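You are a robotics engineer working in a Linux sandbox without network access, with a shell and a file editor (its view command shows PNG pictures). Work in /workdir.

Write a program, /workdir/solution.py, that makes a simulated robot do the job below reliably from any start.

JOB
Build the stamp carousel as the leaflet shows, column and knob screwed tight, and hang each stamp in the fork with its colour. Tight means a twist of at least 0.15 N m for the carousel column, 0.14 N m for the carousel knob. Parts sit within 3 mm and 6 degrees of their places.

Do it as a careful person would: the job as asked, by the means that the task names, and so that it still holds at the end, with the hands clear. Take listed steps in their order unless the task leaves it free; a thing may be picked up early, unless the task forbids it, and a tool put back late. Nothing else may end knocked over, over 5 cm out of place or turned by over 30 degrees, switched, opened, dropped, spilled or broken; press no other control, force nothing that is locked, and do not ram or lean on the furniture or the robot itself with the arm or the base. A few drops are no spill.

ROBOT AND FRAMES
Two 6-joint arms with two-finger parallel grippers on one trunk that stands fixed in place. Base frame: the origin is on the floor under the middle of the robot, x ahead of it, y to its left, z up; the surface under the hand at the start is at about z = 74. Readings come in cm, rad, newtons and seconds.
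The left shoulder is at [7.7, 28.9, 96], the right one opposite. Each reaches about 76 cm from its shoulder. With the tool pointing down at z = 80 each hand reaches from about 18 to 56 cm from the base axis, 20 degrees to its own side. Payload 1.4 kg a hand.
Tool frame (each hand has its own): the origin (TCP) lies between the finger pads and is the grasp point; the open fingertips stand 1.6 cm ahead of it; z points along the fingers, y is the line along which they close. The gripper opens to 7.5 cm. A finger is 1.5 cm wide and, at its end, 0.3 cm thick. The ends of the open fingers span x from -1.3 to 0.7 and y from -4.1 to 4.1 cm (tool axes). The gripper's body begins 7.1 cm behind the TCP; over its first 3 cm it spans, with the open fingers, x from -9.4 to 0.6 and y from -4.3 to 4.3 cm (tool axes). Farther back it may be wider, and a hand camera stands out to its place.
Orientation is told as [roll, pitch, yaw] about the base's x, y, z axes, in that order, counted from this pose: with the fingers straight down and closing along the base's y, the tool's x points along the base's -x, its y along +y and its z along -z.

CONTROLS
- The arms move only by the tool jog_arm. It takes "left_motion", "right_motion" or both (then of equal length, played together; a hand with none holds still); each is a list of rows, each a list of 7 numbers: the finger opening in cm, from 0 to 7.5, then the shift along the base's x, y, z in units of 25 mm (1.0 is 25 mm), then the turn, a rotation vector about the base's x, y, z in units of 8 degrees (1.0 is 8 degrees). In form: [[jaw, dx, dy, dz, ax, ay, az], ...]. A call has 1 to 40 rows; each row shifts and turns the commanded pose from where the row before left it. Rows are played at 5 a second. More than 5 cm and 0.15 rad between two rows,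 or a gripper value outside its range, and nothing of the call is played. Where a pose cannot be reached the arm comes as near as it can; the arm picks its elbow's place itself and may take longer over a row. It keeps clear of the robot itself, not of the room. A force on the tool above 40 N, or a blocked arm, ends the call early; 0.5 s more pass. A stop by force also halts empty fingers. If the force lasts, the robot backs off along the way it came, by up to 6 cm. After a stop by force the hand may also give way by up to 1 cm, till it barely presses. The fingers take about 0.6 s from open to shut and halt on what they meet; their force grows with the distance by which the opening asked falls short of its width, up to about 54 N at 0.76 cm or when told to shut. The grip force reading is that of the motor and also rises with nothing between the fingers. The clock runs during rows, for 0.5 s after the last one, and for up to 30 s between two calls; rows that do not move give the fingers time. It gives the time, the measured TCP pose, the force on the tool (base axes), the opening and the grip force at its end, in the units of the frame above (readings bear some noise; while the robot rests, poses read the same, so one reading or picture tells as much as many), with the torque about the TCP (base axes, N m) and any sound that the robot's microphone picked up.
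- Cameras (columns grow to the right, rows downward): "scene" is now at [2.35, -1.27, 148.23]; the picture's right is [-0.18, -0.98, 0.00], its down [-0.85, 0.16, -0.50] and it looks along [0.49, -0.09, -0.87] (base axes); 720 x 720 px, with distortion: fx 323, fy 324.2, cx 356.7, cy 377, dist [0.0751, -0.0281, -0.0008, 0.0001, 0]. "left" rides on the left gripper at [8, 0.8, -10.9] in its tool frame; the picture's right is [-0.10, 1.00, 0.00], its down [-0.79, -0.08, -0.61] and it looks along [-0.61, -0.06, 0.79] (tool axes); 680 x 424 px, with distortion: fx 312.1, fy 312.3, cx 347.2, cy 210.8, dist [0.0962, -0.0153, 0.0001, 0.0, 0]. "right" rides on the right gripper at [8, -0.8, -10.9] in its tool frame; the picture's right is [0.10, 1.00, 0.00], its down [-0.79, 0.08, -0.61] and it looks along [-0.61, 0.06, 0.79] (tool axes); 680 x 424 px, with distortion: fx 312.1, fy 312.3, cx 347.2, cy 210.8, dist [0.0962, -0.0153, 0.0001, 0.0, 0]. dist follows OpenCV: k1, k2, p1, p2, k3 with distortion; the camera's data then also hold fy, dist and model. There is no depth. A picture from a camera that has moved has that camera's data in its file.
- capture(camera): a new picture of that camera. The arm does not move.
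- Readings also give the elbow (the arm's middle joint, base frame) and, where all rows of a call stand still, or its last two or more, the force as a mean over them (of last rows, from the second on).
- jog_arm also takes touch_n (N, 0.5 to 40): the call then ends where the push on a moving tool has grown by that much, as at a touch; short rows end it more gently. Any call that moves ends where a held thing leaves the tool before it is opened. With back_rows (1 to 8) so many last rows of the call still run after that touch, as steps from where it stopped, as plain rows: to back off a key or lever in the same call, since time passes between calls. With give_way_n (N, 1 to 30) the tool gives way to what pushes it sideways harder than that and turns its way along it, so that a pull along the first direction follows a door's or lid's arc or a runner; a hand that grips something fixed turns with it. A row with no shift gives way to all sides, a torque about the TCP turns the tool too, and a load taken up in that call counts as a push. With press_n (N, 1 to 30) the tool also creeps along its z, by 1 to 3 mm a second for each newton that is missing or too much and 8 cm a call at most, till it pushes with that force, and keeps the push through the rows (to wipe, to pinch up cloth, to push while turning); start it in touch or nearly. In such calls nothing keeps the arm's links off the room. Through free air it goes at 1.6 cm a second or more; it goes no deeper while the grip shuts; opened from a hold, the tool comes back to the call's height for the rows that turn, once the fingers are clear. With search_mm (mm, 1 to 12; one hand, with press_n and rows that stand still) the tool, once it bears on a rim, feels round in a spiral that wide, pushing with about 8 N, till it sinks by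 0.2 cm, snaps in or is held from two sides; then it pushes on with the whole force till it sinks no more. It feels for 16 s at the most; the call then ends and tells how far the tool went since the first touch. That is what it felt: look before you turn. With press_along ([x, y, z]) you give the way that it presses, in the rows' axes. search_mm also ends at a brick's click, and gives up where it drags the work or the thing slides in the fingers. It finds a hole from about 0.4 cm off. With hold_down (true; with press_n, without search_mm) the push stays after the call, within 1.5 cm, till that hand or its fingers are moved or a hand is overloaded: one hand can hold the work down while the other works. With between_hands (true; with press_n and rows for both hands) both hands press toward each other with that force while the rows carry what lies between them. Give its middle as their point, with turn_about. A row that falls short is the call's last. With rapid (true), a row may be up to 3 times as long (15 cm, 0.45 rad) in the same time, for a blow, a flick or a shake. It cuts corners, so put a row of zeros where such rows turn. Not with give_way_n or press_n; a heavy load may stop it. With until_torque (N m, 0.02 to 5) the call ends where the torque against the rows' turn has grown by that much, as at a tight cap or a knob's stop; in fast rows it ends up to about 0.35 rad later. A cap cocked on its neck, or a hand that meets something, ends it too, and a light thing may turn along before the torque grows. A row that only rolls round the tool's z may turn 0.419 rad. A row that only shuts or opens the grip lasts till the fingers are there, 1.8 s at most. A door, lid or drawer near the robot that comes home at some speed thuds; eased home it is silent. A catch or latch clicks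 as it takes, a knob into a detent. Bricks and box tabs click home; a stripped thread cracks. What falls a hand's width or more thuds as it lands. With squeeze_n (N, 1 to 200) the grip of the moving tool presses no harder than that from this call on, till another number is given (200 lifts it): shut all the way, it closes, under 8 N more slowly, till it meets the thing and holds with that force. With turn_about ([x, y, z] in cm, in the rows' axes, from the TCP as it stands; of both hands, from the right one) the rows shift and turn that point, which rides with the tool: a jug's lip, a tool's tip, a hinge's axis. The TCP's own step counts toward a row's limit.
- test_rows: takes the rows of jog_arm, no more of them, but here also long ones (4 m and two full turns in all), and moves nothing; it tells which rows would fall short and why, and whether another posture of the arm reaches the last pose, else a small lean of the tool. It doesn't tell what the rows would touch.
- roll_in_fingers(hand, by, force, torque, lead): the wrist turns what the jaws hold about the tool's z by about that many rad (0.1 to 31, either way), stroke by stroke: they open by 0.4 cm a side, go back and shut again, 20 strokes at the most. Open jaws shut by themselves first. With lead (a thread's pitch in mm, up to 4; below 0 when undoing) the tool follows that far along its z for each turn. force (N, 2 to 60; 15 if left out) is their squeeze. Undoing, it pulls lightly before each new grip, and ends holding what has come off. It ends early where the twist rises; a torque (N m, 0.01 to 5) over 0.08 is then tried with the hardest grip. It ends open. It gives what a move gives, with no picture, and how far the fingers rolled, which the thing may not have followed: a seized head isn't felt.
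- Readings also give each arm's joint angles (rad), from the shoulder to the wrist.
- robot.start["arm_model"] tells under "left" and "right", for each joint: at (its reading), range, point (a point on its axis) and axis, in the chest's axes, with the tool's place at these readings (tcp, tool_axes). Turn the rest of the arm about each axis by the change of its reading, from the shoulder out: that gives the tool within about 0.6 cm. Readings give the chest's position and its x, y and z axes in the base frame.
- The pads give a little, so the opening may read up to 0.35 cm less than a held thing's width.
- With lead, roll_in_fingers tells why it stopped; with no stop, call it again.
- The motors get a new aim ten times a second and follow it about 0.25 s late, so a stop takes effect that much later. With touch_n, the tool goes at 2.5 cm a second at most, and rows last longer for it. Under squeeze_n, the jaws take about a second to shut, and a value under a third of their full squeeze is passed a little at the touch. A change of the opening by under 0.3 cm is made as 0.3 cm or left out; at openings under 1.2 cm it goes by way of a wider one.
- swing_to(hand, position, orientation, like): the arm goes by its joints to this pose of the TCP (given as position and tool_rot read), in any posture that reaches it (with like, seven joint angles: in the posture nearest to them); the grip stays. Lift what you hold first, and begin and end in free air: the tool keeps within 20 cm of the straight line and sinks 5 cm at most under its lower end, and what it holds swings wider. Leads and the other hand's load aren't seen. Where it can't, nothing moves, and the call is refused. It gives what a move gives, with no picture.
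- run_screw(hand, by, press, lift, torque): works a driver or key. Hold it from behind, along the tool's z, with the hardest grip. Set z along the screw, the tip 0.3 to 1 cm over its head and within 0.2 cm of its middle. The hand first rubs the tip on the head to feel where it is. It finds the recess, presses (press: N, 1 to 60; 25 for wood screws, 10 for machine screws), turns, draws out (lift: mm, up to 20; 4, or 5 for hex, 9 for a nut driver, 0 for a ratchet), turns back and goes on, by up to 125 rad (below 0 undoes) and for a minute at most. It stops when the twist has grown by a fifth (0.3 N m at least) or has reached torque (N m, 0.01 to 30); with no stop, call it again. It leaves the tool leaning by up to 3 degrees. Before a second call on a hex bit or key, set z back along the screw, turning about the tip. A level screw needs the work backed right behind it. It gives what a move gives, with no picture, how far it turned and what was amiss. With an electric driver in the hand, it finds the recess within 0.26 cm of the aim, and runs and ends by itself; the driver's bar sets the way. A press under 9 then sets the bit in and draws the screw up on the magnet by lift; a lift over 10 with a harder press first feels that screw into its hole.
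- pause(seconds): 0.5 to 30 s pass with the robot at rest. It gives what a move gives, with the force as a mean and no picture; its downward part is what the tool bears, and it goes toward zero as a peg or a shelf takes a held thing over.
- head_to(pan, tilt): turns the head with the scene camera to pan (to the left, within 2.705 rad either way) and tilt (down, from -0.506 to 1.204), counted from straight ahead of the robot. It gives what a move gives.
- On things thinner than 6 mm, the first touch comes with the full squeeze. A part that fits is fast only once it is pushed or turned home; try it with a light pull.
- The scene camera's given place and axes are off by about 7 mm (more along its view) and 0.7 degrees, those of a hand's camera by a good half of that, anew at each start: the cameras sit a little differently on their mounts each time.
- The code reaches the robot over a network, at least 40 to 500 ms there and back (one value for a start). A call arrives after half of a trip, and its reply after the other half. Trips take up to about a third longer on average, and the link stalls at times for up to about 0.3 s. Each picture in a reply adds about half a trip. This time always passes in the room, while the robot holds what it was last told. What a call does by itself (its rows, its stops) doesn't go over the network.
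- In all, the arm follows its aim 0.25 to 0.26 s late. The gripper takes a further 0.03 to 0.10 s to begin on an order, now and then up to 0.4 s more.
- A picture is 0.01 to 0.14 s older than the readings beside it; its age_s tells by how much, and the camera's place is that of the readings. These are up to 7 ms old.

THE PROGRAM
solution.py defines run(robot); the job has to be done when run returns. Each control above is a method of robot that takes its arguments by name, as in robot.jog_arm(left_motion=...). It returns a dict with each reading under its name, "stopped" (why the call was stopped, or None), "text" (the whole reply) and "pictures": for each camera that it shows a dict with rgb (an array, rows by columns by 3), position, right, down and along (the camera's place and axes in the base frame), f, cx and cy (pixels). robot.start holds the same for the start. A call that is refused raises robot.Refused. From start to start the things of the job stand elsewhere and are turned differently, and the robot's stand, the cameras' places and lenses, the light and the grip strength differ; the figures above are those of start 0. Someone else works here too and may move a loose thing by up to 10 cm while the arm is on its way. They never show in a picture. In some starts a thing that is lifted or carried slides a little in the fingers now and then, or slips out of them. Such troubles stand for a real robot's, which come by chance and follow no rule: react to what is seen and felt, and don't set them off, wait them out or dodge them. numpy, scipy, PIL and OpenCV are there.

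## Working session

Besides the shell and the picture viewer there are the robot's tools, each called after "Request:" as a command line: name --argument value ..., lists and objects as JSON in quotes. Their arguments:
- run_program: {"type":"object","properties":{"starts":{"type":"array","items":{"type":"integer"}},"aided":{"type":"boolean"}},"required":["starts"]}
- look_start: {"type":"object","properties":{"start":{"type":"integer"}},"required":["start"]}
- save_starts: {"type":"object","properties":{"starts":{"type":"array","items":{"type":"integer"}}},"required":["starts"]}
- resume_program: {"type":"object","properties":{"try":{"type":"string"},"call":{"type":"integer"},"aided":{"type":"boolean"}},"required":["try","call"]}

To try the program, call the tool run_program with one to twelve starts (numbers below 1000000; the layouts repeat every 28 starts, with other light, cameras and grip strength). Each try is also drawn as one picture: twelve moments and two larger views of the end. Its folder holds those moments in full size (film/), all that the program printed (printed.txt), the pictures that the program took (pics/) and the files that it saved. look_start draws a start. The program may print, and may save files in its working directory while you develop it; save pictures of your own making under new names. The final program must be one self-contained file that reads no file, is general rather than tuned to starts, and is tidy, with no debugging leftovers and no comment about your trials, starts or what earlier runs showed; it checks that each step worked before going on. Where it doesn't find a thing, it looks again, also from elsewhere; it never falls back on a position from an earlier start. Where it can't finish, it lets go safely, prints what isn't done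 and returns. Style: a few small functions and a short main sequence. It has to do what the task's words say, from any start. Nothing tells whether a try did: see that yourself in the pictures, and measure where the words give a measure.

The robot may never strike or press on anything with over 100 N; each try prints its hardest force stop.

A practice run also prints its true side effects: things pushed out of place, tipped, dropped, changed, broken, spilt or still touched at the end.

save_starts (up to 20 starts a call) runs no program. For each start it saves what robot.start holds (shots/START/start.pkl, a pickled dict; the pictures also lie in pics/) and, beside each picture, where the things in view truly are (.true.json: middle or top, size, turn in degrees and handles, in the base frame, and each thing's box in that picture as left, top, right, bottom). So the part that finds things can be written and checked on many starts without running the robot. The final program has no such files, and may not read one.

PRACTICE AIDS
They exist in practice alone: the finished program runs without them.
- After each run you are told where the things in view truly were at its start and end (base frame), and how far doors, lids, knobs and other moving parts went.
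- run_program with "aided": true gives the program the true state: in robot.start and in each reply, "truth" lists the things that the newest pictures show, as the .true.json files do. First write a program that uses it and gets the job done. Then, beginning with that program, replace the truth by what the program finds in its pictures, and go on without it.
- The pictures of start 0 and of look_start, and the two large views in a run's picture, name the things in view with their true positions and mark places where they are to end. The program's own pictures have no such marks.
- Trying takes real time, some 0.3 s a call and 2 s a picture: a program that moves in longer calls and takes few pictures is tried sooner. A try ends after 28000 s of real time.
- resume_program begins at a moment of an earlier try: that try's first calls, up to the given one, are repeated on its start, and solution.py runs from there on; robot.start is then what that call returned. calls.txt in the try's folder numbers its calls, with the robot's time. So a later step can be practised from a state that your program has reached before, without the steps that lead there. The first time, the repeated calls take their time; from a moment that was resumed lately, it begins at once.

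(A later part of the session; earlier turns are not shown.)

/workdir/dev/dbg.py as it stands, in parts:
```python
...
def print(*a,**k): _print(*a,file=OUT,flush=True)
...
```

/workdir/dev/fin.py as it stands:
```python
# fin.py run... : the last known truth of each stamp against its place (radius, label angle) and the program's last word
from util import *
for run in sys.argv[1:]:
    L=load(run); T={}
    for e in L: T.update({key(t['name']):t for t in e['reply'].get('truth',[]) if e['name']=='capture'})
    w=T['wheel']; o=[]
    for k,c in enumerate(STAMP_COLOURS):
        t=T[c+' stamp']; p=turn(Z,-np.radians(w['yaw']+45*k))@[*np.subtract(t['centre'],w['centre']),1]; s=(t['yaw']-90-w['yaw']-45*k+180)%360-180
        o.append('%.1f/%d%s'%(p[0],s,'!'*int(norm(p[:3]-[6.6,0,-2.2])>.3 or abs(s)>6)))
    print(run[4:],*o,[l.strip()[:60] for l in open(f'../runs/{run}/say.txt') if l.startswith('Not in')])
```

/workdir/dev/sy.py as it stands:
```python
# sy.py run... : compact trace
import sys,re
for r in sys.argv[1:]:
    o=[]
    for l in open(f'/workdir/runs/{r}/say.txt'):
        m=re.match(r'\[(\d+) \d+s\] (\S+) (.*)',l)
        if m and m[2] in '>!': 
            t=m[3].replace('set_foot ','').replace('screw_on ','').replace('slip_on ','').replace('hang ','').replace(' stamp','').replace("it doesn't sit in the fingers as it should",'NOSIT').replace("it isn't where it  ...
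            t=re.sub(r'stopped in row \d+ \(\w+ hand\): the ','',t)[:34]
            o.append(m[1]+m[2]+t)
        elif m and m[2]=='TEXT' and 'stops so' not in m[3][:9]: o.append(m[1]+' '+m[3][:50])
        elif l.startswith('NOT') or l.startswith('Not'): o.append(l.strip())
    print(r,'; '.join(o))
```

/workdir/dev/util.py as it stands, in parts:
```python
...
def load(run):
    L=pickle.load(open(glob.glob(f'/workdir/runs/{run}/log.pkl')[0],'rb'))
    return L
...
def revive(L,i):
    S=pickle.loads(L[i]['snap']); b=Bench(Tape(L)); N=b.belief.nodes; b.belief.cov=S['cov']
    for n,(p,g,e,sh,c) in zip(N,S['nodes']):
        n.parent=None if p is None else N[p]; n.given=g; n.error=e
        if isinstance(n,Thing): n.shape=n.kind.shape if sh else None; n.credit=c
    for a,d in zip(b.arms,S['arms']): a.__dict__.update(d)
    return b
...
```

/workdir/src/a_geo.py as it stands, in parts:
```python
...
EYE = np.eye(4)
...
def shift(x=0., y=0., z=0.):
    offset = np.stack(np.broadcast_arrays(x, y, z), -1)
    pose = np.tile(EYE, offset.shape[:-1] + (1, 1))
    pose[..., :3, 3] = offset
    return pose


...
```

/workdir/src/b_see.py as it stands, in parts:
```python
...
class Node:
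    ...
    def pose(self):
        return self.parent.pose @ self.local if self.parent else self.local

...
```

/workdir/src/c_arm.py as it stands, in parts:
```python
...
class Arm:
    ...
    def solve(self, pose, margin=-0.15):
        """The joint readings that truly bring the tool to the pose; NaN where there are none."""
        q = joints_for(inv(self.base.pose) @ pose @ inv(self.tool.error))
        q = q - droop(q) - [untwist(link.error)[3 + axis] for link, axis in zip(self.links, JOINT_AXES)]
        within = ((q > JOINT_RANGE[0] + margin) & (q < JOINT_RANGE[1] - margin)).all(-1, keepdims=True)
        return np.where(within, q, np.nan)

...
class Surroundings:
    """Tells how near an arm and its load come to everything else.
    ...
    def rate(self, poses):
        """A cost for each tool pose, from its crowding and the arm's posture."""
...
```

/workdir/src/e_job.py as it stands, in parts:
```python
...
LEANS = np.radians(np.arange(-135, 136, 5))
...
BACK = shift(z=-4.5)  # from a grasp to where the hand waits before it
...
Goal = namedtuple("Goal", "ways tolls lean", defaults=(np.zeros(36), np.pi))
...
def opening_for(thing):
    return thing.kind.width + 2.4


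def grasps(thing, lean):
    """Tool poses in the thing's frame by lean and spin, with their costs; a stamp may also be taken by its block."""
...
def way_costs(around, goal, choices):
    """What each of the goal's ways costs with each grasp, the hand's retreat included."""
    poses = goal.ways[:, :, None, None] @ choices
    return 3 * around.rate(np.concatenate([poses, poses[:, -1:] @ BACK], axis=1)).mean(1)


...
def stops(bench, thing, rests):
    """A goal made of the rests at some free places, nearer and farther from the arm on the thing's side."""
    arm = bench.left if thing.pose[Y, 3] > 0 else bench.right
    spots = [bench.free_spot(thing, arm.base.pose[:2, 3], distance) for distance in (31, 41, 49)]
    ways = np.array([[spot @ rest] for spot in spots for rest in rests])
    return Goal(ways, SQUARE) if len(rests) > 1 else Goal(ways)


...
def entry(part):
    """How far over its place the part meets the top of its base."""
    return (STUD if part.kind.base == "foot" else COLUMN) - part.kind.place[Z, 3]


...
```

Request:
run_program --starts '[8,21,22,23,24,25,26,27,39,40,41,42]' --aided true

```text
start 8: the program ran to its end; ended at 1673 s after 932 calls; force stops 0; side effects: none; picture: runs/027_start8/film.png
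truly, at the start (base frame, cm): carousel foot middle [51.0, 11.0, 76.3], turned -90.0 degrees; brass collar middle [59.5, -16.1, 75.2], turned 54.0 degrees; brass collar middle [46.4, -5.4, 75.2], turned -156.0 degrees; red handled stamp middle [34.8, 32.5, 77.2], turned -77.0 degrees; orange handled stamp middle [46.2, -12.9, 77.8], turned -4.0 degrees; yellow handled stamp middle [53.0, 40.5, 77.8], turned -90.0 degrees; green handled stamp middle [44.1, 44.5, 77.8], turned -35.0 degrees; teal handled stamp middle [54.5, 48.2, 77.8], turned -133.0 degrees; blue handled stamp middle [61.6, -28.1, 77.4], turned -22.0 degrees; purple handled stamp middle [46.5, -22.0, 77.8], turned -90.0 degrees; pink handled stamp middle [53.0, -24.9, 77.8], turned -33.0 degrees; carousel wheel middle [51.0, 28.0, 76.5], turned -90.0 degrees; carousel column middle [47.0, -0.5, 81.4], turned -90.0 degrees; carousel knob middle [58.0, -8.5, 75.6], turned -169.0 degrees; stamp board middle [51.0, 11.0, 75.2], turned -90.0 degrees
truly, at the end (base frame, cm): carousel foot middle [32.3, -5.0, 75.7], turned -119.0 degrees; brass collar middle [32.3, -5.0, 88.2], turned 141.0 degrees; red handled stamp middle [26.3, -7.9, 84.3], turned -65.0 degrees; orange handled stamp middle [30.2, -11.1, 84.3], turned -16.0 degrees; yellow handled stamp middle [35.3, -10.8, 84.3], turned 29.0 degrees; green handled stamp middle [38.7, -7.2, 84.3], turned 74.0 degrees; teal handled stamp middle [38.3, -2.0, 84.3], turned 118.0 degrees; blue handled stamp middle [34.3, 1.1, 84.3], turned 164.0 degrees; purple handled stamp middle [29.3, 1.0, 84.3], turned -156.0 degrees; pink handled stamp middle [26.0, -2.9, 84.3], turned -108.0 degrees; carousel wheel middle [32.3, -5.0, 86.5], turned -153.0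 degrees; carousel column middle [32.3, -5.0, 83.0], turned 142.0 degrees; carousel knob middle [32.3, -5.0, 90.0], turned -87.0 degrees; stamp board middle [51.0, 11.0, 75.2], turned -90.0 degrees
242 c2 no hand can get at it
259 c2 it isn't where it was
265 c2 it isn't where it was
606 orange stopped in row 6 (right hand): the held thing left the tool;
701 blue stopped in row 6 (right hand): the held thing left the tool;

start 21: the program ran to its end; ended at 1267 s after 754 calls; force stops 0; side effects: none; picture: runs/027_start21/film.png
truly, at the start (base frame, cm): carousel foot middle [51.0, -4.0, 76.3], turned -90.0 degrees; brass collar middle [54.6, -18.1, 75.2], turned 166.0 degrees; brass collar middle [43.2, -29.0, 75.2], turned -95.0 degrees; red handled stamp middle [42.7, 32.9, 77.8], turned -55.0 degrees; orange handled stamp middle [47.0, -33.7, 77.8], turned 126.0 degrees; yellow handled stamp middle [53.0, 25.5, 77.8], turned -90.0 degrees; green handled stamp middle [36.4, 17.5, 77.2], turned 64.0 degrees; teal handled stamp middle [53.0, 31.0, 77.8], turned -90.0 degrees; blue handled stamp middle [55.2, -28.1, 77.8], turned 89.0 degrees; purple handled stamp middle [46.4, -39.8, 77.8], turned 148.0 degrees; pink handled stamp middle [58.9, -23.2, 77.8], turned 66.0 degrees; carousel wheel middle [51.0, 13.0, 76.5], turned -90.0 degrees; carousel column middle [47.0, -15.5, 81.4], turned -90.0 degrees; carousel knob middle [60.2, -42.1, 75.5], turned 166.0 degrees; stamp board middle [51.0, -4.0, 75.2], turned -90.0 degrees
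truly, at the end (base frame, cm): carousel foot middle [33.2, -5.6, 75.7], turned -67.0 degrees; brass collar middle [33.3, -5.6, 88.2], turned 159.0 degrees; red handled stamp middle [27.4, -8.7, 84.3], turned -64.0 degrees; orange handled stamp middle [31.5, -11.8, 84.3], turned -17.0 degrees; yellow handled stamp middle [36.4, -11.3, 84.3], turned 29.0 degrees; green handled stamp middle [39.4, -7.5, 84.3], turned 74.0 degrees; teal handled stamp middle [39.1, -2.4, 84.3], turned 120.0 degrees; blue handled stamp middle [35.2, 0.8, 84.3], turned 162.0 degrees; purple handled stamp middle [30.1, 0.2, 84.3], turned -149.0 degrees; pink handled stamp middle [27.0, -3.7, 84.3], turned -106.0 degrees; carousel wheel middle [33.2, -5.6, 86.5], turned -151.0 degrees; carousel column middle [33.2, -5.6, 83.0], turned 17.0 degrees; carousel knob middle [33.2, -5.6, 90.0], turned -16.0 degrees
614 yellow it isn't in its place

start 22: the program ran to its end; ended at 1204 s after 716 calls; force stops 0; side effects: none; picture: runs/027_start22/film.png
truly, at the start (base frame, cm): carousel foot middle [56.0, 1.1, 76.3], turned -90.0 degrees; brass collar middle [64.3, -17.8, 75.2], turned 140.0 degrees; brass collar middle [51.0, -20.6, 75.2], turned 164.0 degrees; red handled stamp middle [34.2, 22.6, 77.2], turned 148.0 degrees; orange handled stamp middle [47.1, -31.2, 77.8], turned 108.0 degrees; yellow handled stamp middle [52.0, 38.3, 77.8], turned 98.0 degrees; green handled stamp middle [28.8, 29.9, 77.2], turned 60.0 degrees; teal handled stamp middle [56.7, 31.5, 77.8], turned 24.0 degrees; blue handled stamp middle [54.3, -15.3, 77.8], turned 142.0 degrees; purple handled stamp middle [51.5, -31.9, 77.8], turned -90.0 degrees; pink handled stamp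 middle [54.5, -26.0, 77.8], turned 4.0 degrees; carousel wheel middle [56.0, 18.1, 76.5], turned -90.0 degrees; carousel column middle [52.0, -10.4, 81.4], turned -90.0 degrees; carousel knob middle [64.4, -33.1, 75.6], turned -111.0 degrees; stamp board middle [56.0, 1.1, 75.2], turned -90.0 degrees
truly, at the end (base frame, cm): carousel foot middle [33.0, -6.2, 75.7], turned -125.0 degrees; brass collar middle [33.0, -6.2, 88.2], turned 156.0 degrees; red handled stamp middle [27.6, -9.9, 84.3], turned -55.0 degrees; orange handled stamp middle [31.7, -12.6, 84.3], turned -10.0 degrees; yellow handled stamp middle [36.6, -11.6, 84.3], turned 35.0 degrees; green handled stamp middle [39.4, -7.4, 84.3], turned 80.0 degrees; teal handled stamp middle [38.4, -2.5, 84.3], turned 127.0 degrees; blue handled stamp middle [34.2, 0.3, 84.3], turned 170.0 degrees; purple handled stamp middle [29.3, -0.8, 84.3], turned -145.0 degrees; pink handled stamp middle [26.5, -4.9, 84.3], turned -100.0 degrees; carousel wheel middle [33.0, -6.2, 86.5], turned -146.0 degrees; carousel column middle [33.0, -6.2, 83.0], turned -60.0 degrees; carousel knob middle [33.0, -6.2, 90.0], turned 41.0 degrees

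start 23: the program ran to its end; ended at 1226 s after 724 calls; force stops 0; side effects: none; picture: runs/027_start23/film.png
truly, at the start (base frame, cm): carousel foot middle [51.0, -4.0, 76.3], turned -90.0 degrees; brass collar middle [59.7, -35.2, 75.2], turned 30.0 degrees; brass collar middle [44.4, -23.5, 75.2], turned -103.0 degrees; red handled stamp middle [35.2, 11.2, 77.2], turned -122.0 degrees; orange handled stamp middle [42.7, -30.6, 77.8], turned -140.0 degrees; green handled stamp middle [42.5, 30.5, 77.8], turned 163.0 degrees; teal handled stamp middle [54.8, 29.1, 77.8], turned 100.0 degrees; blue handled stamp middle [50.9, -47.2, 77.2], turned -4.0 degrees; purple handled stamp middle [46.5, -37.0, 77.8], turned -90.0 degrees; pink handled stamp middle [52.1, -31.6, 77.8], turned 39.0 degrees; carousel wheel middle [51.0, 13.0, 76.5], turned -90.0 degrees; carousel column middle [47.0, -15.5, 81.4], turned -90.0 degrees; carousel knob middle [52.6, -16.4, 75.6], turned -25.0 degrees; stamp board middle [51.0, -4.0, 75.2], turned -90.0 degrees
truly, at the end (base frame, cm): carousel foot middle [32.5, -6.8, 75.7], turned -74.0 degrees; brass collar middle [32.5, -6.9, 88.2], turned 28.0 degrees; red handled stamp middle [25.9, -7.4, 84.3], turned -82.0 degrees; orange handled stamp middle [28.2, -11.8, 84.3], turned -37.0 degrees; yellow handled stamp middle [33.1, -13.3, 84.3], turned 5.0 degrees; green handled stamp middle [37.4, -11.0, 84.3], turned 51.0 degrees; teal handled stamp middle [39.0, -6.2, 84.3], turned 92.0 degrees; blue handled stamp middle [36.6, -1.8, 84.3], turned 142.0 degrees; purple handled stamp middle [31.9, -0.4, 84.3], turned -174.0 degrees; pink handled stamp middle [27.5, -2.6, 84.3], turned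 -129.0 degrees; carousel wheel middle [32.5, -6.8, 86.5], turned -175.0 degrees; carousel column middle [32.5, -6.8, 83.0], turned 12.0 degrees; carousel knob middle [32.5, -6.8, 90.0], turned 37.0 degrees
579 purple it isn't in its place

start 24: the program ran to its end; ended at 862 s after 360 calls; force stops 0; side effects: none; picture: runs/027_start24/film.png
truly, at the start (base frame, cm): carousel foot middle [51.0, -4.0, 76.3], turned -90.0 degrees; brass collar middle [62.6, -39.0, 74.6], turned 168.0 degrees; brass collar middle [43.4, -26.3, 75.2], turned 99.0 degrees; red handled stamp middle [43.2, 29.8, 77.8], turned 129.0 degrees; orange handled stamp middle [44.1, -31.2, 77.8], turned 111.0 degrees; yellow handled stamp middle [53.0, 25.5, 77.8], turned -90.0 degrees; green handled stamp middle [31.8, 15.8, 77.2], turned 82.0 degrees; teal handled stamp middle [54.5, 35.5, 77.5], turned -37.0 degrees; blue handled stamp middle [49.0, -26.1, 77.8], turned -57.0 degrees; purple handled stamp middle [46.6, -38.2, 77.8], turned -145.0 degrees; pink handled stamp middle [59.1, -13.8, 77.8], turned -38.0 degrees; carousel wheel middle [51.0, 13.0, 76.5], turned -90.0 degrees; carousel column middle [47.0, -15.5, 81.4], turned -90.0 degrees; carousel knob middle [58.4, -23.7, 75.6], turned -19.0 degrees; stamp board middle [51.0, -4.0, 75.2], turned -90.0 degrees
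truly, at the end (base frame, cm): carousel foot middle [31.9, -7.1, 75.7], turned -57.0 degrees; brass collar middle [32.0, -7.1, 88.2], turned 152.0 degrees; red handled stamp middle [43.2, 29.8, 77.8], turned 129.0 degrees; orange handled stamp middle [44.1, -31.2, 77.8], turned 111.0 degrees; yellow handled stamp middle [53.0, 25.5, 77.8], turned -90.0 degrees; green handled stamp middle [31.8, 15.8, 77.2], turned 82.0 degrees; teal handled stamp middle [54.6, 35.5, 77.5], turned -37.0 degrees; blue handled stamp middle [32.6, -36.9, 77.2], turned -90.0 degrees; purple handled stamp middle [46.6, -38.2, 77.8], turned -145.0 degrees; pink handled stamp middle [53.7, 3.2, 77.8], turned 10.0 degrees; carousel wheel middle [31.9, -7.1, 86.5], turned -118.0 degrees; carousel column middle [31.9, -7.1, 83.0], turned 100.0 degrees; carousel knob middle [47.7, -17.5, 76.1], turned 11.0 degrees
316 knob no hand can get at it
333 knob no hand can get at it
350 knob no hand can get at it
353 knob no hand can get at it
354 knob no hand can get at it
355 knob no hand can get at it
356 knob no hand can get at it
357 knob no hand can get at it
358 knob no hand can get at it
359 knob no hand can get at it

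start 25: the program ran to its end; ended at 1419 s after 843 calls; force stops 0; side effects: none; picture: runs/027_start25/film.png
truly, at the start (base frame, cm): carousel foot middle [51.0, -4.0, 76.3], turned -90.0 degrees; brass collar middle [55.1, -26.5, 75.2], turned -87.0 degrees; brass collar middle [42.4, -22.4, 75.2], turned -178.0 degrees; red handled stamp middle [30.3, 30.4, 77.2], turned -149.0 degrees; orange handled stamp middle [46.5, -30.5, 77.8], turned -90.0 degrees; yellow handled stamp middle [34.8, 10.5, 77.2], turned -66.0 degrees; green handled stamp middle [46.2, 30.8, 77.8], turned 132.0 degrees; blue handled stamp middle [53.9, -46.9, 77.2], turned -34.0 degrees; purple handled stamp middle [46.5, -37.0, 77.8], turned -90.0 degrees; pink handled stamp middle [52.0, -13.4, 77.8], turned 77.0 degrees; carousel wheel middle [51.0, 13.0, 76.5], turned -90.0 degrees; carousel column middle [47.0, -15.5, 81.4], turned -90.0 degrees; carousel knob middle [64.6, -30.9, 75.0], turned 39.0 degrees; stamp board middle [51.0, -4.0, 75.2], turned -90.0 degrees
truly, at the end (base frame, cm): carousel foot middle [32.3, -5.7, 75.7], turned -58.0 degrees; brass collar middle [32.3, -5.8, 88.2], turned -161.0 degrees; red handled stamp middle [27.6, -10.2, 84.3], turned -48.0 degrees; orange handled stamp middle [32.1, -12.3, 84.3], turned -5.0 degrees; yellow handled stamp middle [36.8, -10.6, 84.3], turned 43.0 degrees; green handled stamp middle [39.0, -5.9, 84.3], turned 91.0 degrees; teal handled stamp middle [37.1, -1.3, 84.3], turned 134.0 degrees; blue handled stamp middle [32.5, 0.9, 84.3], turned 179.0 degrees; purple handled stamp middle [27.7, -0.9, 84.3], turned -137.0 degrees; pink handled stamp middle [25.9, -5.6, 84.3], turned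 -90.0 degrees; carousel wheel middle [32.3, -5.8, 86.5], turned -136.0 degrees; carousel column middle [32.3, -5.7, 83.0], turned 105.0 degrees; carousel knob middle [32.3, -5.7, 90.0], turned -152.0 degrees
704 green it isn't in its place

start 26: the program ran to its end; ended at 1465 s after 860 calls; force stops 0; side effects: none; picture: runs/027_start26/film.png
truly, at the start (base frame, cm): carousel foot middle [51.0, -4.0, 76.3], turned -90.0 degrees; brass collar middle [52.0, -45.4, 74.6], turned 14.0 degrees; brass collar middle [47.0, -22.5, 75.2], turned -90.0 degrees; red handled stamp middle [26.2, 20.9, 77.2], turned -10.0 degrees; orange handled stamp middle [43.7, -27.7, 77.8], turned 166.0 degrees; yellow handled stamp middle [48.2, 24.8, 77.8], turned -141.0 degrees; green handled stamp middle [38.7, 14.0, 77.2], turned -96.0 degrees; teal handled stamp middle [53.9, 32.6, 77.8], turned -7.0 degrees; blue handled stamp middle [59.5, -15.6, 77.8], turned -60.0 degrees; purple handled stamp middle [42.2, -36.2, 77.8], turned -83.0 degrees; pink handled stamp middle [66.2, -29.9, 75.3], turned 79.0 degrees; carousel wheel middle [51.0, 13.0, 76.5], turned -90.0 degrees; carousel column middle [47.0, -15.5, 81.4], turned -90.0 degrees; carousel knob middle [61.1, -23.1, 75.4], turned -94.0 degrees; stamp board middle [51.0, -4.0, 75.2], turned -90.0 degrees
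truly, at the end (base frame, cm): carousel foot middle [32.3, -7.6, 75.7], turned -70.0 degrees; brass collar middle [32.3, -7.6, 88.2], turned 78.0 degrees; red handled stamp middle [30.6, -13.8, 84.3], turned -14.0 degrees; orange handled stamp middle [35.6, -13.4, 84.3], turned 28.0 degrees; yellow handled stamp middle [38.6, -9.5, 84.3], turned 73.0 degrees; green handled stamp middle [38.0, -4.4, 84.3], turned 122.0 degrees; teal handled stamp middle [34.1, -1.2, 84.3], turned 166.0 degrees; blue handled stamp middle [29.0, -1.8, 84.3], turned -150.0 degrees; purple handled stamp middle [26.0, -5.9, 84.3], turned -103.0 degrees; pink handled stamp middle [26.6, -10.9, 84.3], turned -60.0 degrees; carousel wheel middle [32.3, -7.6, 86.5], turned -106.0 degrees; carousel column middle [32.3, -7.6, 83.0], turned 105.0 degrees; carousel knob middle [32.3, -7.6, 90.0], turned 64.0 degrees
666 green it isn't in its place
773 pink it isn't in its place

start 27: the program ran to its end; ended at 1411 s after 754 calls; force stops 0; side effects: none; picture: runs/027_start27/film.png
truly, at the start (base frame, cm): carousel foot middle [51.0, -9.0, 76.3], turned -90.0 degrees; brass collar middle [55.8, -24.0, 75.2], turned 15.0 degrees; brass collar middle [44.2, -32.4, 75.2], turned 53.0 degrees; red handled stamp middle [46.5, 26.0, 77.8], turned -90.0 degrees; orange handled stamp middle [46.5, -39.4, 77.8], turned 24.0 degrees; yellow handled stamp middle [52.4, 24.6, 77.8], turned -72.0 degrees; green handled stamp middle [35.7, 13.4, 77.2], turned 170.0 degrees; teal handled stamp middle [54.0, 31.2, 77.4], turned -21.0 degrees; blue handled stamp middle [61.6, -27.9, 77.2], turned -95.0 degrees; purple handled stamp middle [42.6, -27.1, 77.8], turned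 -60.0 degrees; pink handled stamp middle [53.9, -52.2, 75.3], turned -145.0 degrees; carousel wheel middle [51.0, 8.0, 76.5], turned -90.0 degrees; carousel column middle [47.0, -20.5, 81.4], turned -90.0 degrees; carousel knob middle [58.0, -19.2, 75.6], turned -37.0 degrees; stamp board middle [51.0, -9.0, 75.2], turned -90.0 degrees
truly, at the end (base frame, cm): carousel foot middle [33.2, -7.3, 75.7], turned -63.0 degrees; brass collar middle [33.3, -7.2, 88.2], turned 133.0 degrees; red handled stamp middle [30.2, -13.2, 84.3], turned -28.0 degrees; orange handled stamp middle [35.2, -13.3, 84.3], turned 13.0 degrees; yellow handled stamp middle [39.0, -10.2, 84.3], turned 60.0 degrees; green handled stamp middle [39.5, -5.2, 84.3], turned 110.0 degrees; teal handled stamp middle [36.1, -1.5, 84.3], turned 154.0 degrees; blue handled stamp middle [31.1, -1.0, 84.3], turned -159.0 degrees; purple handled stamp middle [27.4, -4.4, 84.3], turned -115.0 degrees; pink handled stamp middle [27.0, -9.3, 84.3], turned -72.0 degrees; carousel wheel middle [33.3, -7.2, 86.5], turned -117.0 degrees; carousel column middle [33.2, -7.3, 83.0], turned 65.0 degrees; carousel knob middle [33.2, -7.3, 90.0], turned -140.0 degrees; stamp board middle [51.0, -9.0, 75.2], turned -90.0 degrees
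594 yellow it isn't in its place

start 39: the program ran to its end; ended at 1265 s after 777 calls; force stops 0; side effects: none; picture: runs/027_start39/film.png
truly, at the start (base frame, cm): carousel foot middle [51.0, -4.0, 76.3], turned -90.0 degrees; brass collar middle [57.0, -21.3, 75.2], turned -33.0 degrees; brass collar middle [43.4, -23.6, 75.2], turned 25.0 degrees; red handled stamp middle [28.6, 26.1, 77.2], turned -33.0 degrees; orange handled stamp middle [46.5, -30.5, 77.8], turned -90.0 degrees; green handled stamp middle [29.8, 20.5, 77.2], turned 39.0 degrees; teal handled stamp middle [53.0, 31.0, 77.8], turned -90.0 degrees; blue handled stamp middle [58.6, -13.4, 77.8], turned 160.0 degrees; purple handled stamp middle [46.5, -37.0, 77.8], turned -90.0 degrees; pink handled stamp middle [50.2, -47.0, 77.2], turned -64.0 degrees; carousel wheel middle [51.0, 13.0, 76.5], turned -90.0 degrees; carousel column middle [47.0, -15.5, 81.4], turned -90.0 degrees; carousel knob middle [59.9, -27.1, 75.6], turned 141.0 degrees; stamp board middle [51.0, -4.0, 75.2], turned -90.0 degrees
truly, at the end (base frame, cm): carousel foot middle [32.9, -6.6, 75.7], turned -78.0 degrees; brass collar middle [33.0, -6.6, 88.2], turned 39.0 degrees; red handled stamp middle [29.4, -12.1, 84.3], turned -33.0 degrees; orange handled stamp middle [34.4, -13.0, 84.3], turned 13.0 degrees; yellow handled stamp middle [38.3, -10.1, 84.3], turned 60.0 degrees; green handled stamp middle [39.5, -5.2, 84.3], turned 104.0 degrees; teal handled stamp middle [36.6, -1.0, 84.3], turned 150.0 degrees; blue handled stamp middle [31.6, -0.4, 84.3], turned -167.0 degrees; purple handled stamp middle [27.4, -3.0, 84.3], turned -121.0 degrees; pink handled stamp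 middle [26.4, -8.0, 84.3], turned -77.0 degrees; carousel wheel middle [33.0, -6.6, 86.5], turned -123.0 degrees; carousel column middle [32.9, -6.6, 83.0], turned 11.0 degrees; carousel knob middle [32.9, -6.6, 90.0], turned -107.0 degrees
606 yellow it isn't in its place

start 40: the program ran to its end; ended at 1347 s after 811 calls; force stops 0; side effects: none; picture: runs/027_start40/film.png
truly, at the start (base frame, cm): carousel foot middle [51.0, -4.0, 76.3], turned -90.0 degrees; brass collar middle [62.3, -32.9, 74.6], turned -124.0 degrees; brass collar middle [46.2, -24.9, 75.2], turned 75.0 degrees; red handled stamp middle [30.0, 12.4, 77.2], turned 156.0 degrees; orange handled stamp middle [46.5, -30.5, 77.8], turned -90.0 degrees; yellow handled stamp middle [53.7, 29.6, 77.8], turned -165.0 degrees; green handled stamp middle [40.0, 32.1, 77.5], turned 151.0 degrees; teal handled stamp middle [48.6, 32.8, 77.8], turned 125.0 degrees; blue handled stamp middle [47.7, -43.4, 77.6], turned -40.0 degrees; purple handled stamp middle [43.2, -35.0, 77.8], turned -28.0 degrees; pink handled stamp middle [63.3, -39.9, 77.2], turned -40.0 degrees; carousel wheel middle [51.0, 13.0, 76.5], turned -90.0 degrees; carousel column middle [47.0, -15.5, 81.4], turned -90.0 degrees; carousel knob middle [57.3, -24.0, 75.6], turned 87.0 degrees; stamp board middle [51.0, -4.0, 75.2], turned -90.0 degrees
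truly, at the end (base frame, cm): carousel foot middle [31.7, -6.5, 75.7], turned -75.0 degrees; brass collar middle [31.7, -6.5, 88.2], turned 121.0 degrees; red handled stamp middle [28.8, -12.1, 84.3], turned -28.0 degrees; orange handled stamp middle [33.6, -12.7, 84.3], turned 17.0 degrees; yellow handled stamp middle [37.6, -9.6, 84.3], turned 64.0 degrees; green handled stamp middle [38.1, -4.5, 84.3], turned 109.0 degrees; teal handled stamp middle [34.6, -0.6, 84.3], turned 158.0 degrees; blue handled stamp middle [29.6, -0.2, 84.3], turned -157.0 degrees; purple handled stamp middle [25.9, -3.7, 84.3], turned -114.0 degrees; pink handled stamp middle [25.4, -8.6, 84.3], turned -69.0 degrees; carousel wheel middle [31.7, -6.5, 86.5], turned -117.0 degrees; carousel column middle [31.7, -6.5, 83.0], turned -38.0 degrees; carousel knob middle [31.7, -6.5, 90.0], turned -135.0 degrees
679 green the fingers missed it
687 green it isn't where it was

start 41: the program ran to its end; ended at 1286 s after 822 calls; force stops 0; side effects: none; picture: runs/027_start41/film.png
truly, at the start (base frame, cm): carousel foot middle [51.0, -4.0, 76.3], turned -90.0 degrees; brass collar middle [56.1, -27.8, 75.2], turned -160.0 degrees; brass collar middle [47.0, -22.5, 75.2], turned -90.0 degrees; red handled stamp middle [30.1, 16.8, 77.2], turned -156.0 degrees; orange handled stamp middle [43.0, -30.4, 77.8], turned 159.0 degrees; yellow handled stamp middle [53.0, 25.5, 77.8], turned -90.0 degrees; green handled stamp middle [43.6, 25.3, 77.8], turned 163.0 degrees; teal handled stamp middle [53.4, 33.3, 77.8], turned 99.0 degrees; blue handled stamp middle [58.1, -34.4, 77.8], turned 42.0 degrees; purple handled stamp middle [42.7, -36.8, 77.8],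 turned -17.0 degrees; pink handled stamp middle [64.2, -39.6, 77.2], turned -125.0 degrees; carousel wheel middle [51.0, 13.0, 76.5], turned -90.0 degrees; carousel column middle [47.0, -15.5, 81.4], turned -90.0 degrees; carousel knob middle [60.7, -20.2, 75.5], turned 102.0 degrees
truly, at the end (base frame, cm): carousel foot middle [32.9, -6.1, 75.7], turned -68.0 degrees; brass collar middle [32.9, -6.0, 88.2], turned -63.0 degrees; red handled stamp middle [28.4, -11.0, 84.3], turned -44.0 degrees; orange handled stamp middle [33.3, -12.7, 84.3], turned 2.0 degrees; yellow handled stamp middle [38.0, -10.5, 84.3], turned 49.0 degrees; green handled stamp middle [39.5, -5.8, 84.3], turned 94.0 degrees; teal handled stamp middle [37.3, -1.3, 84.3], turned 138.0 degrees; blue handled stamp middle [32.6, 0.7, 84.3], turned -175.0 degrees; purple handled stamp middle [28.1, -1.7, 84.3], turned -133.0 degrees; pink handled stamp middle [26.4, -6.3, 84.3], turned -87.0 degrees; carousel wheel middle [32.9, -6.0, 86.5], turned -132.0 degrees; carousel column middle [32.9, -6.1, 83.0], turned 7.0 degrees; carousel knob middle [32.9, -6.0, 90.0], turned -118.0 degrees

start 42: the program ran to its end; ended at 1537 s after 809 calls; force stops 0; side effects: none; picture: runs/027_start42/film.png
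truly, at the start (base frame, cm): carousel foot middle [51.0, -4.0, 76.3], turned -90.0 degrees; brass collar middle [54.2, -32.9, 75.2], turned -33.0 degrees; brass collar middle [44.9, -26.9, 75.2], turned -142.0 degrees; red handled stamp middle [37.7, 13.3, 77.2], turned -91.0 degrees; orange handled stamp middle [45.9, -33.0, 77.8], turned 153.0 degrees; yellow handled stamp middle [53.0, 25.5, 77.8], turned -90.0 degrees; green handled stamp middle [36.4, 20.4, 77.2], turned 40.0 degrees; teal handled stamp middle [53.0, 31.0, 77.8], turned -90.0 degrees; blue handled stamp middle [66.7, -29.1, 75.3], turned -103.0 degrees; purple handled stamp middle [46.1, -47.4, 75.3], turned -77.0 degrees; pink handled stamp middle [58.8, -20.1, 77.8], turned -160.0 degrees; carousel wheel middle [51.0, 13.0, 76.5], turned -90.0 degrees; carousel column middle [47.0, -15.5, 81.4], turned -90.0 degrees; carousel knob middle [61.0, -44.3, 75.0], turned -146.0 degrees; stamp board middle [51.0, -4.0, 75.2], turned -90.0 degrees
truly, at the end (base frame, cm): carousel foot middle [32.9, -6.9, 75.7], turned -72.0 degrees; brass collar middle [32.9, -6.9, 88.2], turned -122.0 degrees; red handled stamp middle [27.8, -11.0, 84.3], turned -52.0 degrees; orange handled stamp middle [32.3, -13.5, 84.3], turned -6.0 degrees; yellow handled stamp middle [37.2, -12.0, 84.3], turned 42.0 degrees; green handled stamp middle [39.6, -7.6, 84.3], turned 84.0 degrees; teal handled stamp middle [38.0, -2.8, 84.3], turned 128.0 degrees; blue handled stamp middle [33.6, -0.3, 84.3], turned 176.0 degrees; purple handled stamp middle [28.9, -1.7, 84.3], turned -140.0 degrees; pink handled stamp middle [26.4, -6.1, 84.3], turned -97.0 degrees; carousel wheel middle [32.9, -6.9, 86.5], turned -141.0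 degrees; carousel column middle [32.9, -6.9, 83.0], turned 67.0 degrees; carousel knob middle [32.9, -6.9, 90.0], turned 16.0 degrees
532 blue stopped in row 7 (right hand): the held thing left the tool;
```

```bash
cd /workdir/dev; python3 fin.py 027_start{8,21,22,23,25,26,27,39,40,41,42} | cut -c1-220; python3 sy.py 027_start24 | cut -c1-1500
```

```text
start8 6.7/-2 6.5/2 6.5/2 6.8/2 6.7/1 6.4/2 6.7/-3 6.6/0 []
start21 6.6/-3 6.4/-1 6.5/0 6.5/0 6.7/1 6.7/-2 6.6/2 6.5/0 []
start22 6.5/1 6.5/1 6.5/1 6.5/1 6.5/3 6.6/1 6.5/1 6.6/1 []
start23 6.6/3 6.6/3 6.5/0 6.5/1 6.5/-3 6.5/2 6.4/1 6.5/1 []
start25 6.4/-2 6.5/-4 6.6/-1 6.7/2 6.6/0 6.7/0 6.7/-1 6.4/1 []
start26 6.4/2 6.7/-1 6.6/-1 6.5/3 6.6/2 6.7/1 6.5/3 6.6/1 []
start27 6.8/-1 6.4/-5 6.4/-3 6.5/2 6.3/1 6.6/3 6.5/2 6.6/0 []
start39 6.6/0 6.6/1 6.4/3 6.6/2 6.7/3 6.4/1 6.7/2 6.7/1 []
start40 6.3/-1 6.5/-1 6.7/1 6.7/1 6.6/5 6.6/5 6.4/3 6.6/3 []
start41 6.7/-2 6.7/-1 6.8/1 6.6/1 6.4/0 6.7/2 6.4/-1 6.5/0 []
start42 6.5/-1 6.6/0 6.7/3 6.7/0 6.5/-1 6.6/2 6.6/1 6.5/-1 []
027_start24 17>foot; 24>set_down right foot; 34>foot; 34>column; 156>c1; 214>wheel; 254>c2; 297>knob; 309>set_down right knob; 316!knob no hand can get at it; 326>set_down right blue; 333>knob; 333!knob no hand can get at it; 343>set_down right pink; 350>knob; 350!knob no hand can get at it; 353>knob; 353!knob no hand can get at it; 354>knob; 354!knob no hand can get at it; 355>knob; 355!knob no hand can get at it; 356>knob; 356!knob no hand can get at it; 357>knob; 357!knob no hand can get at it; 358>knob; 358!knob no hand can get at it; 359>knob; 359!knob no hand can get at it; Not in place: knob, red stamp, teal stamp, orange stamp, blue stamp, yellow stamp, purple stamp, green stamp, pink stamp
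```

```bash
cd /workdir/dev && python3 lg.py 027_start24 297 318 knob | cut -c1-260; cat util.py | head -70
```

```text
297 LOOK s knob:.89/1.0 |kno [58.4,-23.7,75.6] t0 e[-.6,.85,-.01] t0
298 483s r 13 56.1,-23.8,80.0 g5.3 F3,0,0 T0.02   
299 LOOK r knob:.81/1.0 |kno [58.4,-23.7,75.6] t0 e[-.59,.85,-.01] t0
300 486s r 7 58.2,-23.8,76.3 g5.3 F2,0,1 T0.02   
301 LOOK r knob:.45/.7 |kno [58.4,-23.7,75.6] t0 e[-.6,.86,-.01] t0
302 487s r 1 58.2,-23.6,76.2 g5.3 F3,-1,1 T-0.03   
303 488s r 1 57.9,-23.5,76.0 g5.3 F5,0,-1 T-0.03   
304 488s r 1 58.0,-23.8,76.1 g5.3 F0,0,-1 T-0.02   
305 489s r 1 58.1,-23.5,76.3 g5.3 F-2,0,-1 T-0.01   
306 490s r 1 58.0,-23.7,76.3 g5.3 F0,0,-1 T-0.02   
307 492s r 2 58.0,-23.8,76.3 g2.9 F-1,0,1 T-0.01   
308 494s r 7 58.0,-23.7,79.6 g2.9 F-1,0,-1 T-0.01   
309 LOOK r knob:.68/.6 |kno [58.4,-23.6,78.9] t0 e[-.62,.81,-.0] t0
310 497s r 8 46.4,-16.0,79.1 g2.9 F0,0,0 T-0.04   
311 LOOK r knob:.77/.6 |kno [46.8,-15.6,78.5] t0 e[-.61,.85,-.08] t0
312 500s r 11 46.6,-16.2,77.4 g2.9 F-2,-2,7 T-0.05   
313 501s r 1 46.6,-16.1,77.4 g2.9 F1,0,2 T0.03   
314 502s r 2 46.6,-16.1,77.4 g5.3 F0,0,0 T-0.02   
315 504s r 7 44.7,-16.8,81.5 g5.3 F-1,0,0 T-0.02   
316 LOOK r knob:.37/1.0 knob:.56/1.0 SEAR:knob=1 |kno [47.7,-17.5,76.1] t87 e[-.6,.95,-.05] t96
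317 537s r 12 27.7,-36.6,97.2 g5.3 F-1,0,-1 T-0.01   
import sys,pickle,json,glob,time; sys.path.insert(0,'/workdir/dev')
from sol import *
import sol
np.set_printoptions(precision=2,suppress=True,linewidth=190)
K=catalogue(); sol.catalogue=lambda: K
def key(n):
    if 'leaflet' in n: return 'leaflet'
    if 'collar' in n: return 'collar'
    if 'handled' in n: return n.split()[0]+' stamp'
    for k in('board','foot','wheel','column','knob'):
        if k in n: return k
def truth(s,cams=('scene','left','right')):
    T={}
    for c in cams:
        d=json.load(open(f'/workdir/shots/{s}/pics/000_{c}.true.json'))
        for t in (d if isinstance(d,list) else d['things']): T[t['name']+str(t['centre'][0])]=t
    return list(T.values())
MID={'board':.3,'foot':1.7,'wheel':1.1,'column':6.8,'knob':1.0,'collar':.6,'stamp':3.2}
def centre(name,pose): return apply(pose,[[8,0,13.3] if name=='leaflet' else [0,0,MID[name.split()[-1]]]])[0]
def overlay(pic,nodes,k=1):
    im=cv2.resize((pic.rgb[:,:,::-1]**.8*255).astype(np.uint8),None,fx=k,fy=k,interpolation=cv2.INTER_CUBIC)
    for n in nodes:
        if not n.shape: continue
        P=pic.outline(n,n.shape,n.pose)[0][:,0] if isinstance(n,Thing) or n is pic.camera.parent else n.shape.skin
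        for u in pic.project(n.pose,P):
            if pic.inside(u): cv2.circle(im,(int((u[0]+.5)*k),int((u[1]+.5)*k)),0 if k<2 else 1,(0,255,0) if isinstance(n,Thing) else (0,0,255),-1)
    return im
class Still:
    def __init__(s,n): s.start=pickle.load(open(f'/workdir/shots/{n}/start.pkl','rb'))
    def capture(s,camera): return s.start
def load(run):
    L=pickle.load(open(glob.glob(f'/workdir/runs/{run}/log.pkl')[0],'rb'))
    return L
def dec(r): return dict(r,pictures={c:dict(p,rgb=cv2.imdecode(p['rgb'],1)) for c,p in r['pictures'].items()})
class Tape:
    Refused=KeyError
    def __init__(s,L): s.L=L; s.start=dec(L[0]['reply']); s.i=0
    def seek(s,b,i):
        s.i=i; r=[e['reply'] for e in s.L[:i] if 'left_position' in e['reply']][-1]
        for a in b.arms: a.read(r)
        return {'left':b.left,'right':b.right,'scene':None}[s.L[i]['args']['camera']]
    def capture(s,camera): return dec(s.L[s.i]['reply'])
def errors(b,T,tol=1.0):
    out=[];E={}
    for n,th in b.things.items():
        c=[t for t in T if key(t['name'])==(n if 'collar' not in n else 'collar')]
        if not th.shape: out.append(n.split()[0]+':MISS'); continue
        if not c: continue
        t=min(c,key=lambda t:norm(centre(n,th.pose)-t['centre']))
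        dy=(np.degrees(np.arctan2(th.pose[1,0],th.pose[0,0]))-t['yaw']+45)%90-45 if 'stamp' in n and t['tilt']<40 else (np.degrees(np.arctan2(th.pose[1,0],th.pose[0,0]))-t['yaw']+180)%360-180 if n=='wheel' else 0
        E[n]=(centre(n,th.pose)-t['centre']+[0,0,.9*(n=='board')],np.degrees(tilt(th.pose))-t['tilt'],dy)
    m=np.median([e[0] for e in E.values()],0)*[1,1,0]
    for n,(e,dt,dy) in E.items():
        if norm(e-m)>tol*(1+2*(n=='leaflet')) or abs(dt)>10 or abs(dy)>10: out.append(f'{n.split()[0]}:{norm(e-m):.1f}/{dt:.0f}/{dy:.0f}')
    return ' '.join(out)
def revive(L,i):
    S=pickle.loads(L[i]['snap']); b=Bench(Tape(L)); N=b.belief.nodes; b.belief.cov=S['cov']
    for n,(p,g,e,sh,c) in zip(N,S['nodes']):
        n.parent=None if p is None else N[p]; n.given=g; n.error=e
        if isinstance(n,Thing): n.shape=n.kind.shape if sh else None; n.credit=c
    for a,d in zip(b.arms,S['arms']): a.__dict__.update(d)
    return b
def stage(b,e):
    """Sets the bench as it was believed after this look; gives the picture."""
    E=e['est']
    for n,t in b.things.items():
        t.shape=t.kind.shape if n in E['things'] else None; t.parent=None; t.error=EYE
        if t.shape: t.given=E['things'][n][0]
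    for a in b.arms:
        P,tool,gap=E['arms'][a.side]
```

```bash
cd /workdir/dev && cat vw.py; python3 vw.py 027_start24 2 600 311 316 297:column:30 316:knob:12; python3 - <<'EOF'
from util import *
L=load('027_start24')
ims=[cv2.imdecode(list(L[i]['reply']['pictures'].values())[0]['rgb'],1)[:,:,::-1] for i in (311,316,297)]
s=cv2.resize(ims[2][270:440,120:660],None,fx=1360/540,fy=1360/540,interpolation=cv2.INTER_CUBIC)
cv2.imwrite('/workdir/view/a.png',np.vstack([np.hstack(ims[:2]),s]))
EOF
```

```text
# vw.py run cols size idx[:thing[:span]] ... : pictures with the program's estimates drawn in
from util import *
L=load(sys.argv[1]); cols=int(sys.argv[2]); S=int(sys.argv[3]); b=Bench(Still(0)); ims=[]
for a in sys.argv[4:]:
    a=a.split(':'); e=L[int(a[0])]; c=e['args']['camera']; est=e['est']; b.head.given=est['cam']
    for arm in b.arms:
        for l in arm.links: l.shape=None
        arm.tool.parent=None; arm.tool.given=est['arms'][arm.side][1]; arm.tool.shape=hand_shape(round(est['arms'][arm.side][2],1)); arm.camera.given=inv(arm.tool.given)@est['cam']
    for n,t in b.things.items():
        t.shape=t.kind.shape if n in est['things'] else None
        if t.shape: t.given=est['things'][n][0]
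    cam={'scene':b.head,'left':b.left.camera,'right':b.right.camera}[c]
    pic=Picture(dec(e['reply'])['pictures'][c],cam)
    if len(a)>1:
        t=[t for n,t in b.things.items() if a[1] in n][0]; span=float(a[2]) if len(a)>2 else 8; p=[[0,0,float(a[3])]] if len(a)>3 else [t.shape.ball[0]]
        u=pic.project(t.pose,p)[0]; k=S/(span*pic.focal[0]/norm(apply(t.pose,p)[0]-cam.pose[:3,3]))
    else: u=pic.size/2; k=S/pic.size[0]
    H=S if len(a)>1 or any(':' in x for x in sys.argv[4:]) else S*424//680
    M=np.array([[k,0,S/2-u[0]*k],[0,k,H/2-u[1]*k]])
    im=(cv2.warpAffine(pic.rgb,M,(S,H),flags=cv2.INTER_CUBIC)[:,:,::-1].clip(0,1)**.75*255).astype(np.uint8).copy()
    for t in list(b.things.values())+([cam.parent] if cam.parent else []):
        if t.shape:
            for v in pic.project(t.pose,pic.outline(t,t.shape,t.pose)[0][:,0]): cv2.circle(im,tuple((M@[*v,1]).round().astype(int).tolist()),0 if k<2 else 1,(0,255,0) if t.name else (0,0,255),-1)
    cv2.putText(im,a[0]+' '+c,(2,12),0,.45,(0,0,255)); ims.append(im)
while len(ims)%cols: ims.append(ims[0]*0)
cv2.imwrite('/workdir/view/a.png',np.vstack([np.hstack(ims[i:i+cols]) for i in range(0,len(ims),cols)]))
```

View /workdir/view/a.png

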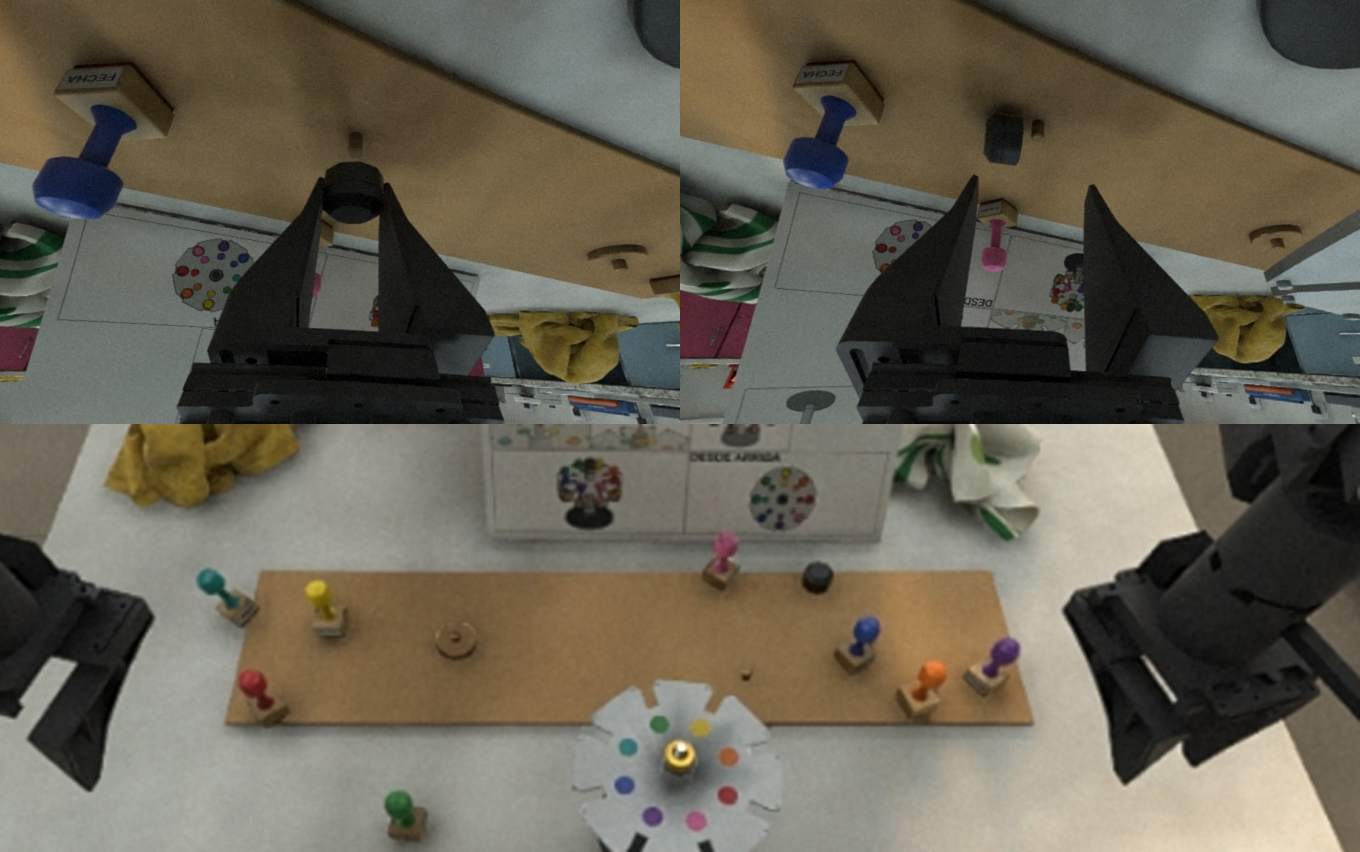

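```bash
cd /workdir/dev; cat > t8.py <<'EOF'
from util import *
L=load('027_start24'); b=revive(L,333); t=b.things['knob']
print(t.pose, b.things['board'].pose[:3,3], b.things['foot'].pose[:3,3])
goal = Goal((t.home @ shift(z=[entry(t) + 2, 0]))[None], lean=0)
for arm in b.arms:
    around = Surroundings(arm, opening_for(t))
    choices, costs = grasps(t, np.pi)
    there = t.pose @ choices
    r=around.rate(np.array([there, there @ BACK, shift(z=3) @ there]))
    print(arm.side,[np.isfinite(x).sum() for x in r], np.isfinite(arm.solve(there,.07)[...,0]).sum())
    taking=r.sum(0)
    print([(int(np.degrees(LEANS[i])),j*10,int(taking[i,j])) for i,j in zip(*np.where(np.isfinite(taking)))][::6])
    stop=stops(b,t,[EYE]); print(stop.ways[:,0,:3,3])
    w=way_costs(around,stop,choices); print([int(np.degrees(LEANS[i])) for i in range(len(LEANS)) if np.isfinite(w[:,i]).any()])
EOF
python3 t8.py
```

```text
[[  0.    -0.46   0.89  46.23]
 [  0.02   0.89   0.46 -16.95]
 [ -1.     0.01   0.01  75.99]
 [  0.     0.     0.     1.  ]] [50.34 -3.15 73.98] [31.2  -6.25 74.  ]
left [np.int64(0), np.int64(5), np.int64(3)] 231
[]
[[ 34.  -24.   74. ]
 [ 46.  -19.   74.6]
 [ 53.  -24.   74.6]]
[]
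right [np.int64(32), np.int64(73), np.int64(69)] 159
[(85, np.int64(0), 21), (90, np.int64(350), 2), (100, np.int64(10), 2), (110, np.int64(10), 1), (119, np.int64(10), 1), (135, np.int64(0), 1)]
[[ 34.  -24.   74. ]
 [ 46.  -19.   74.6]
 [ 53.  -24.   74.6]]
[-29, -25, -20, -14, -10, -5, 0, 5, 10, 14, 20, 25, 29, 35, 40, 45]
```

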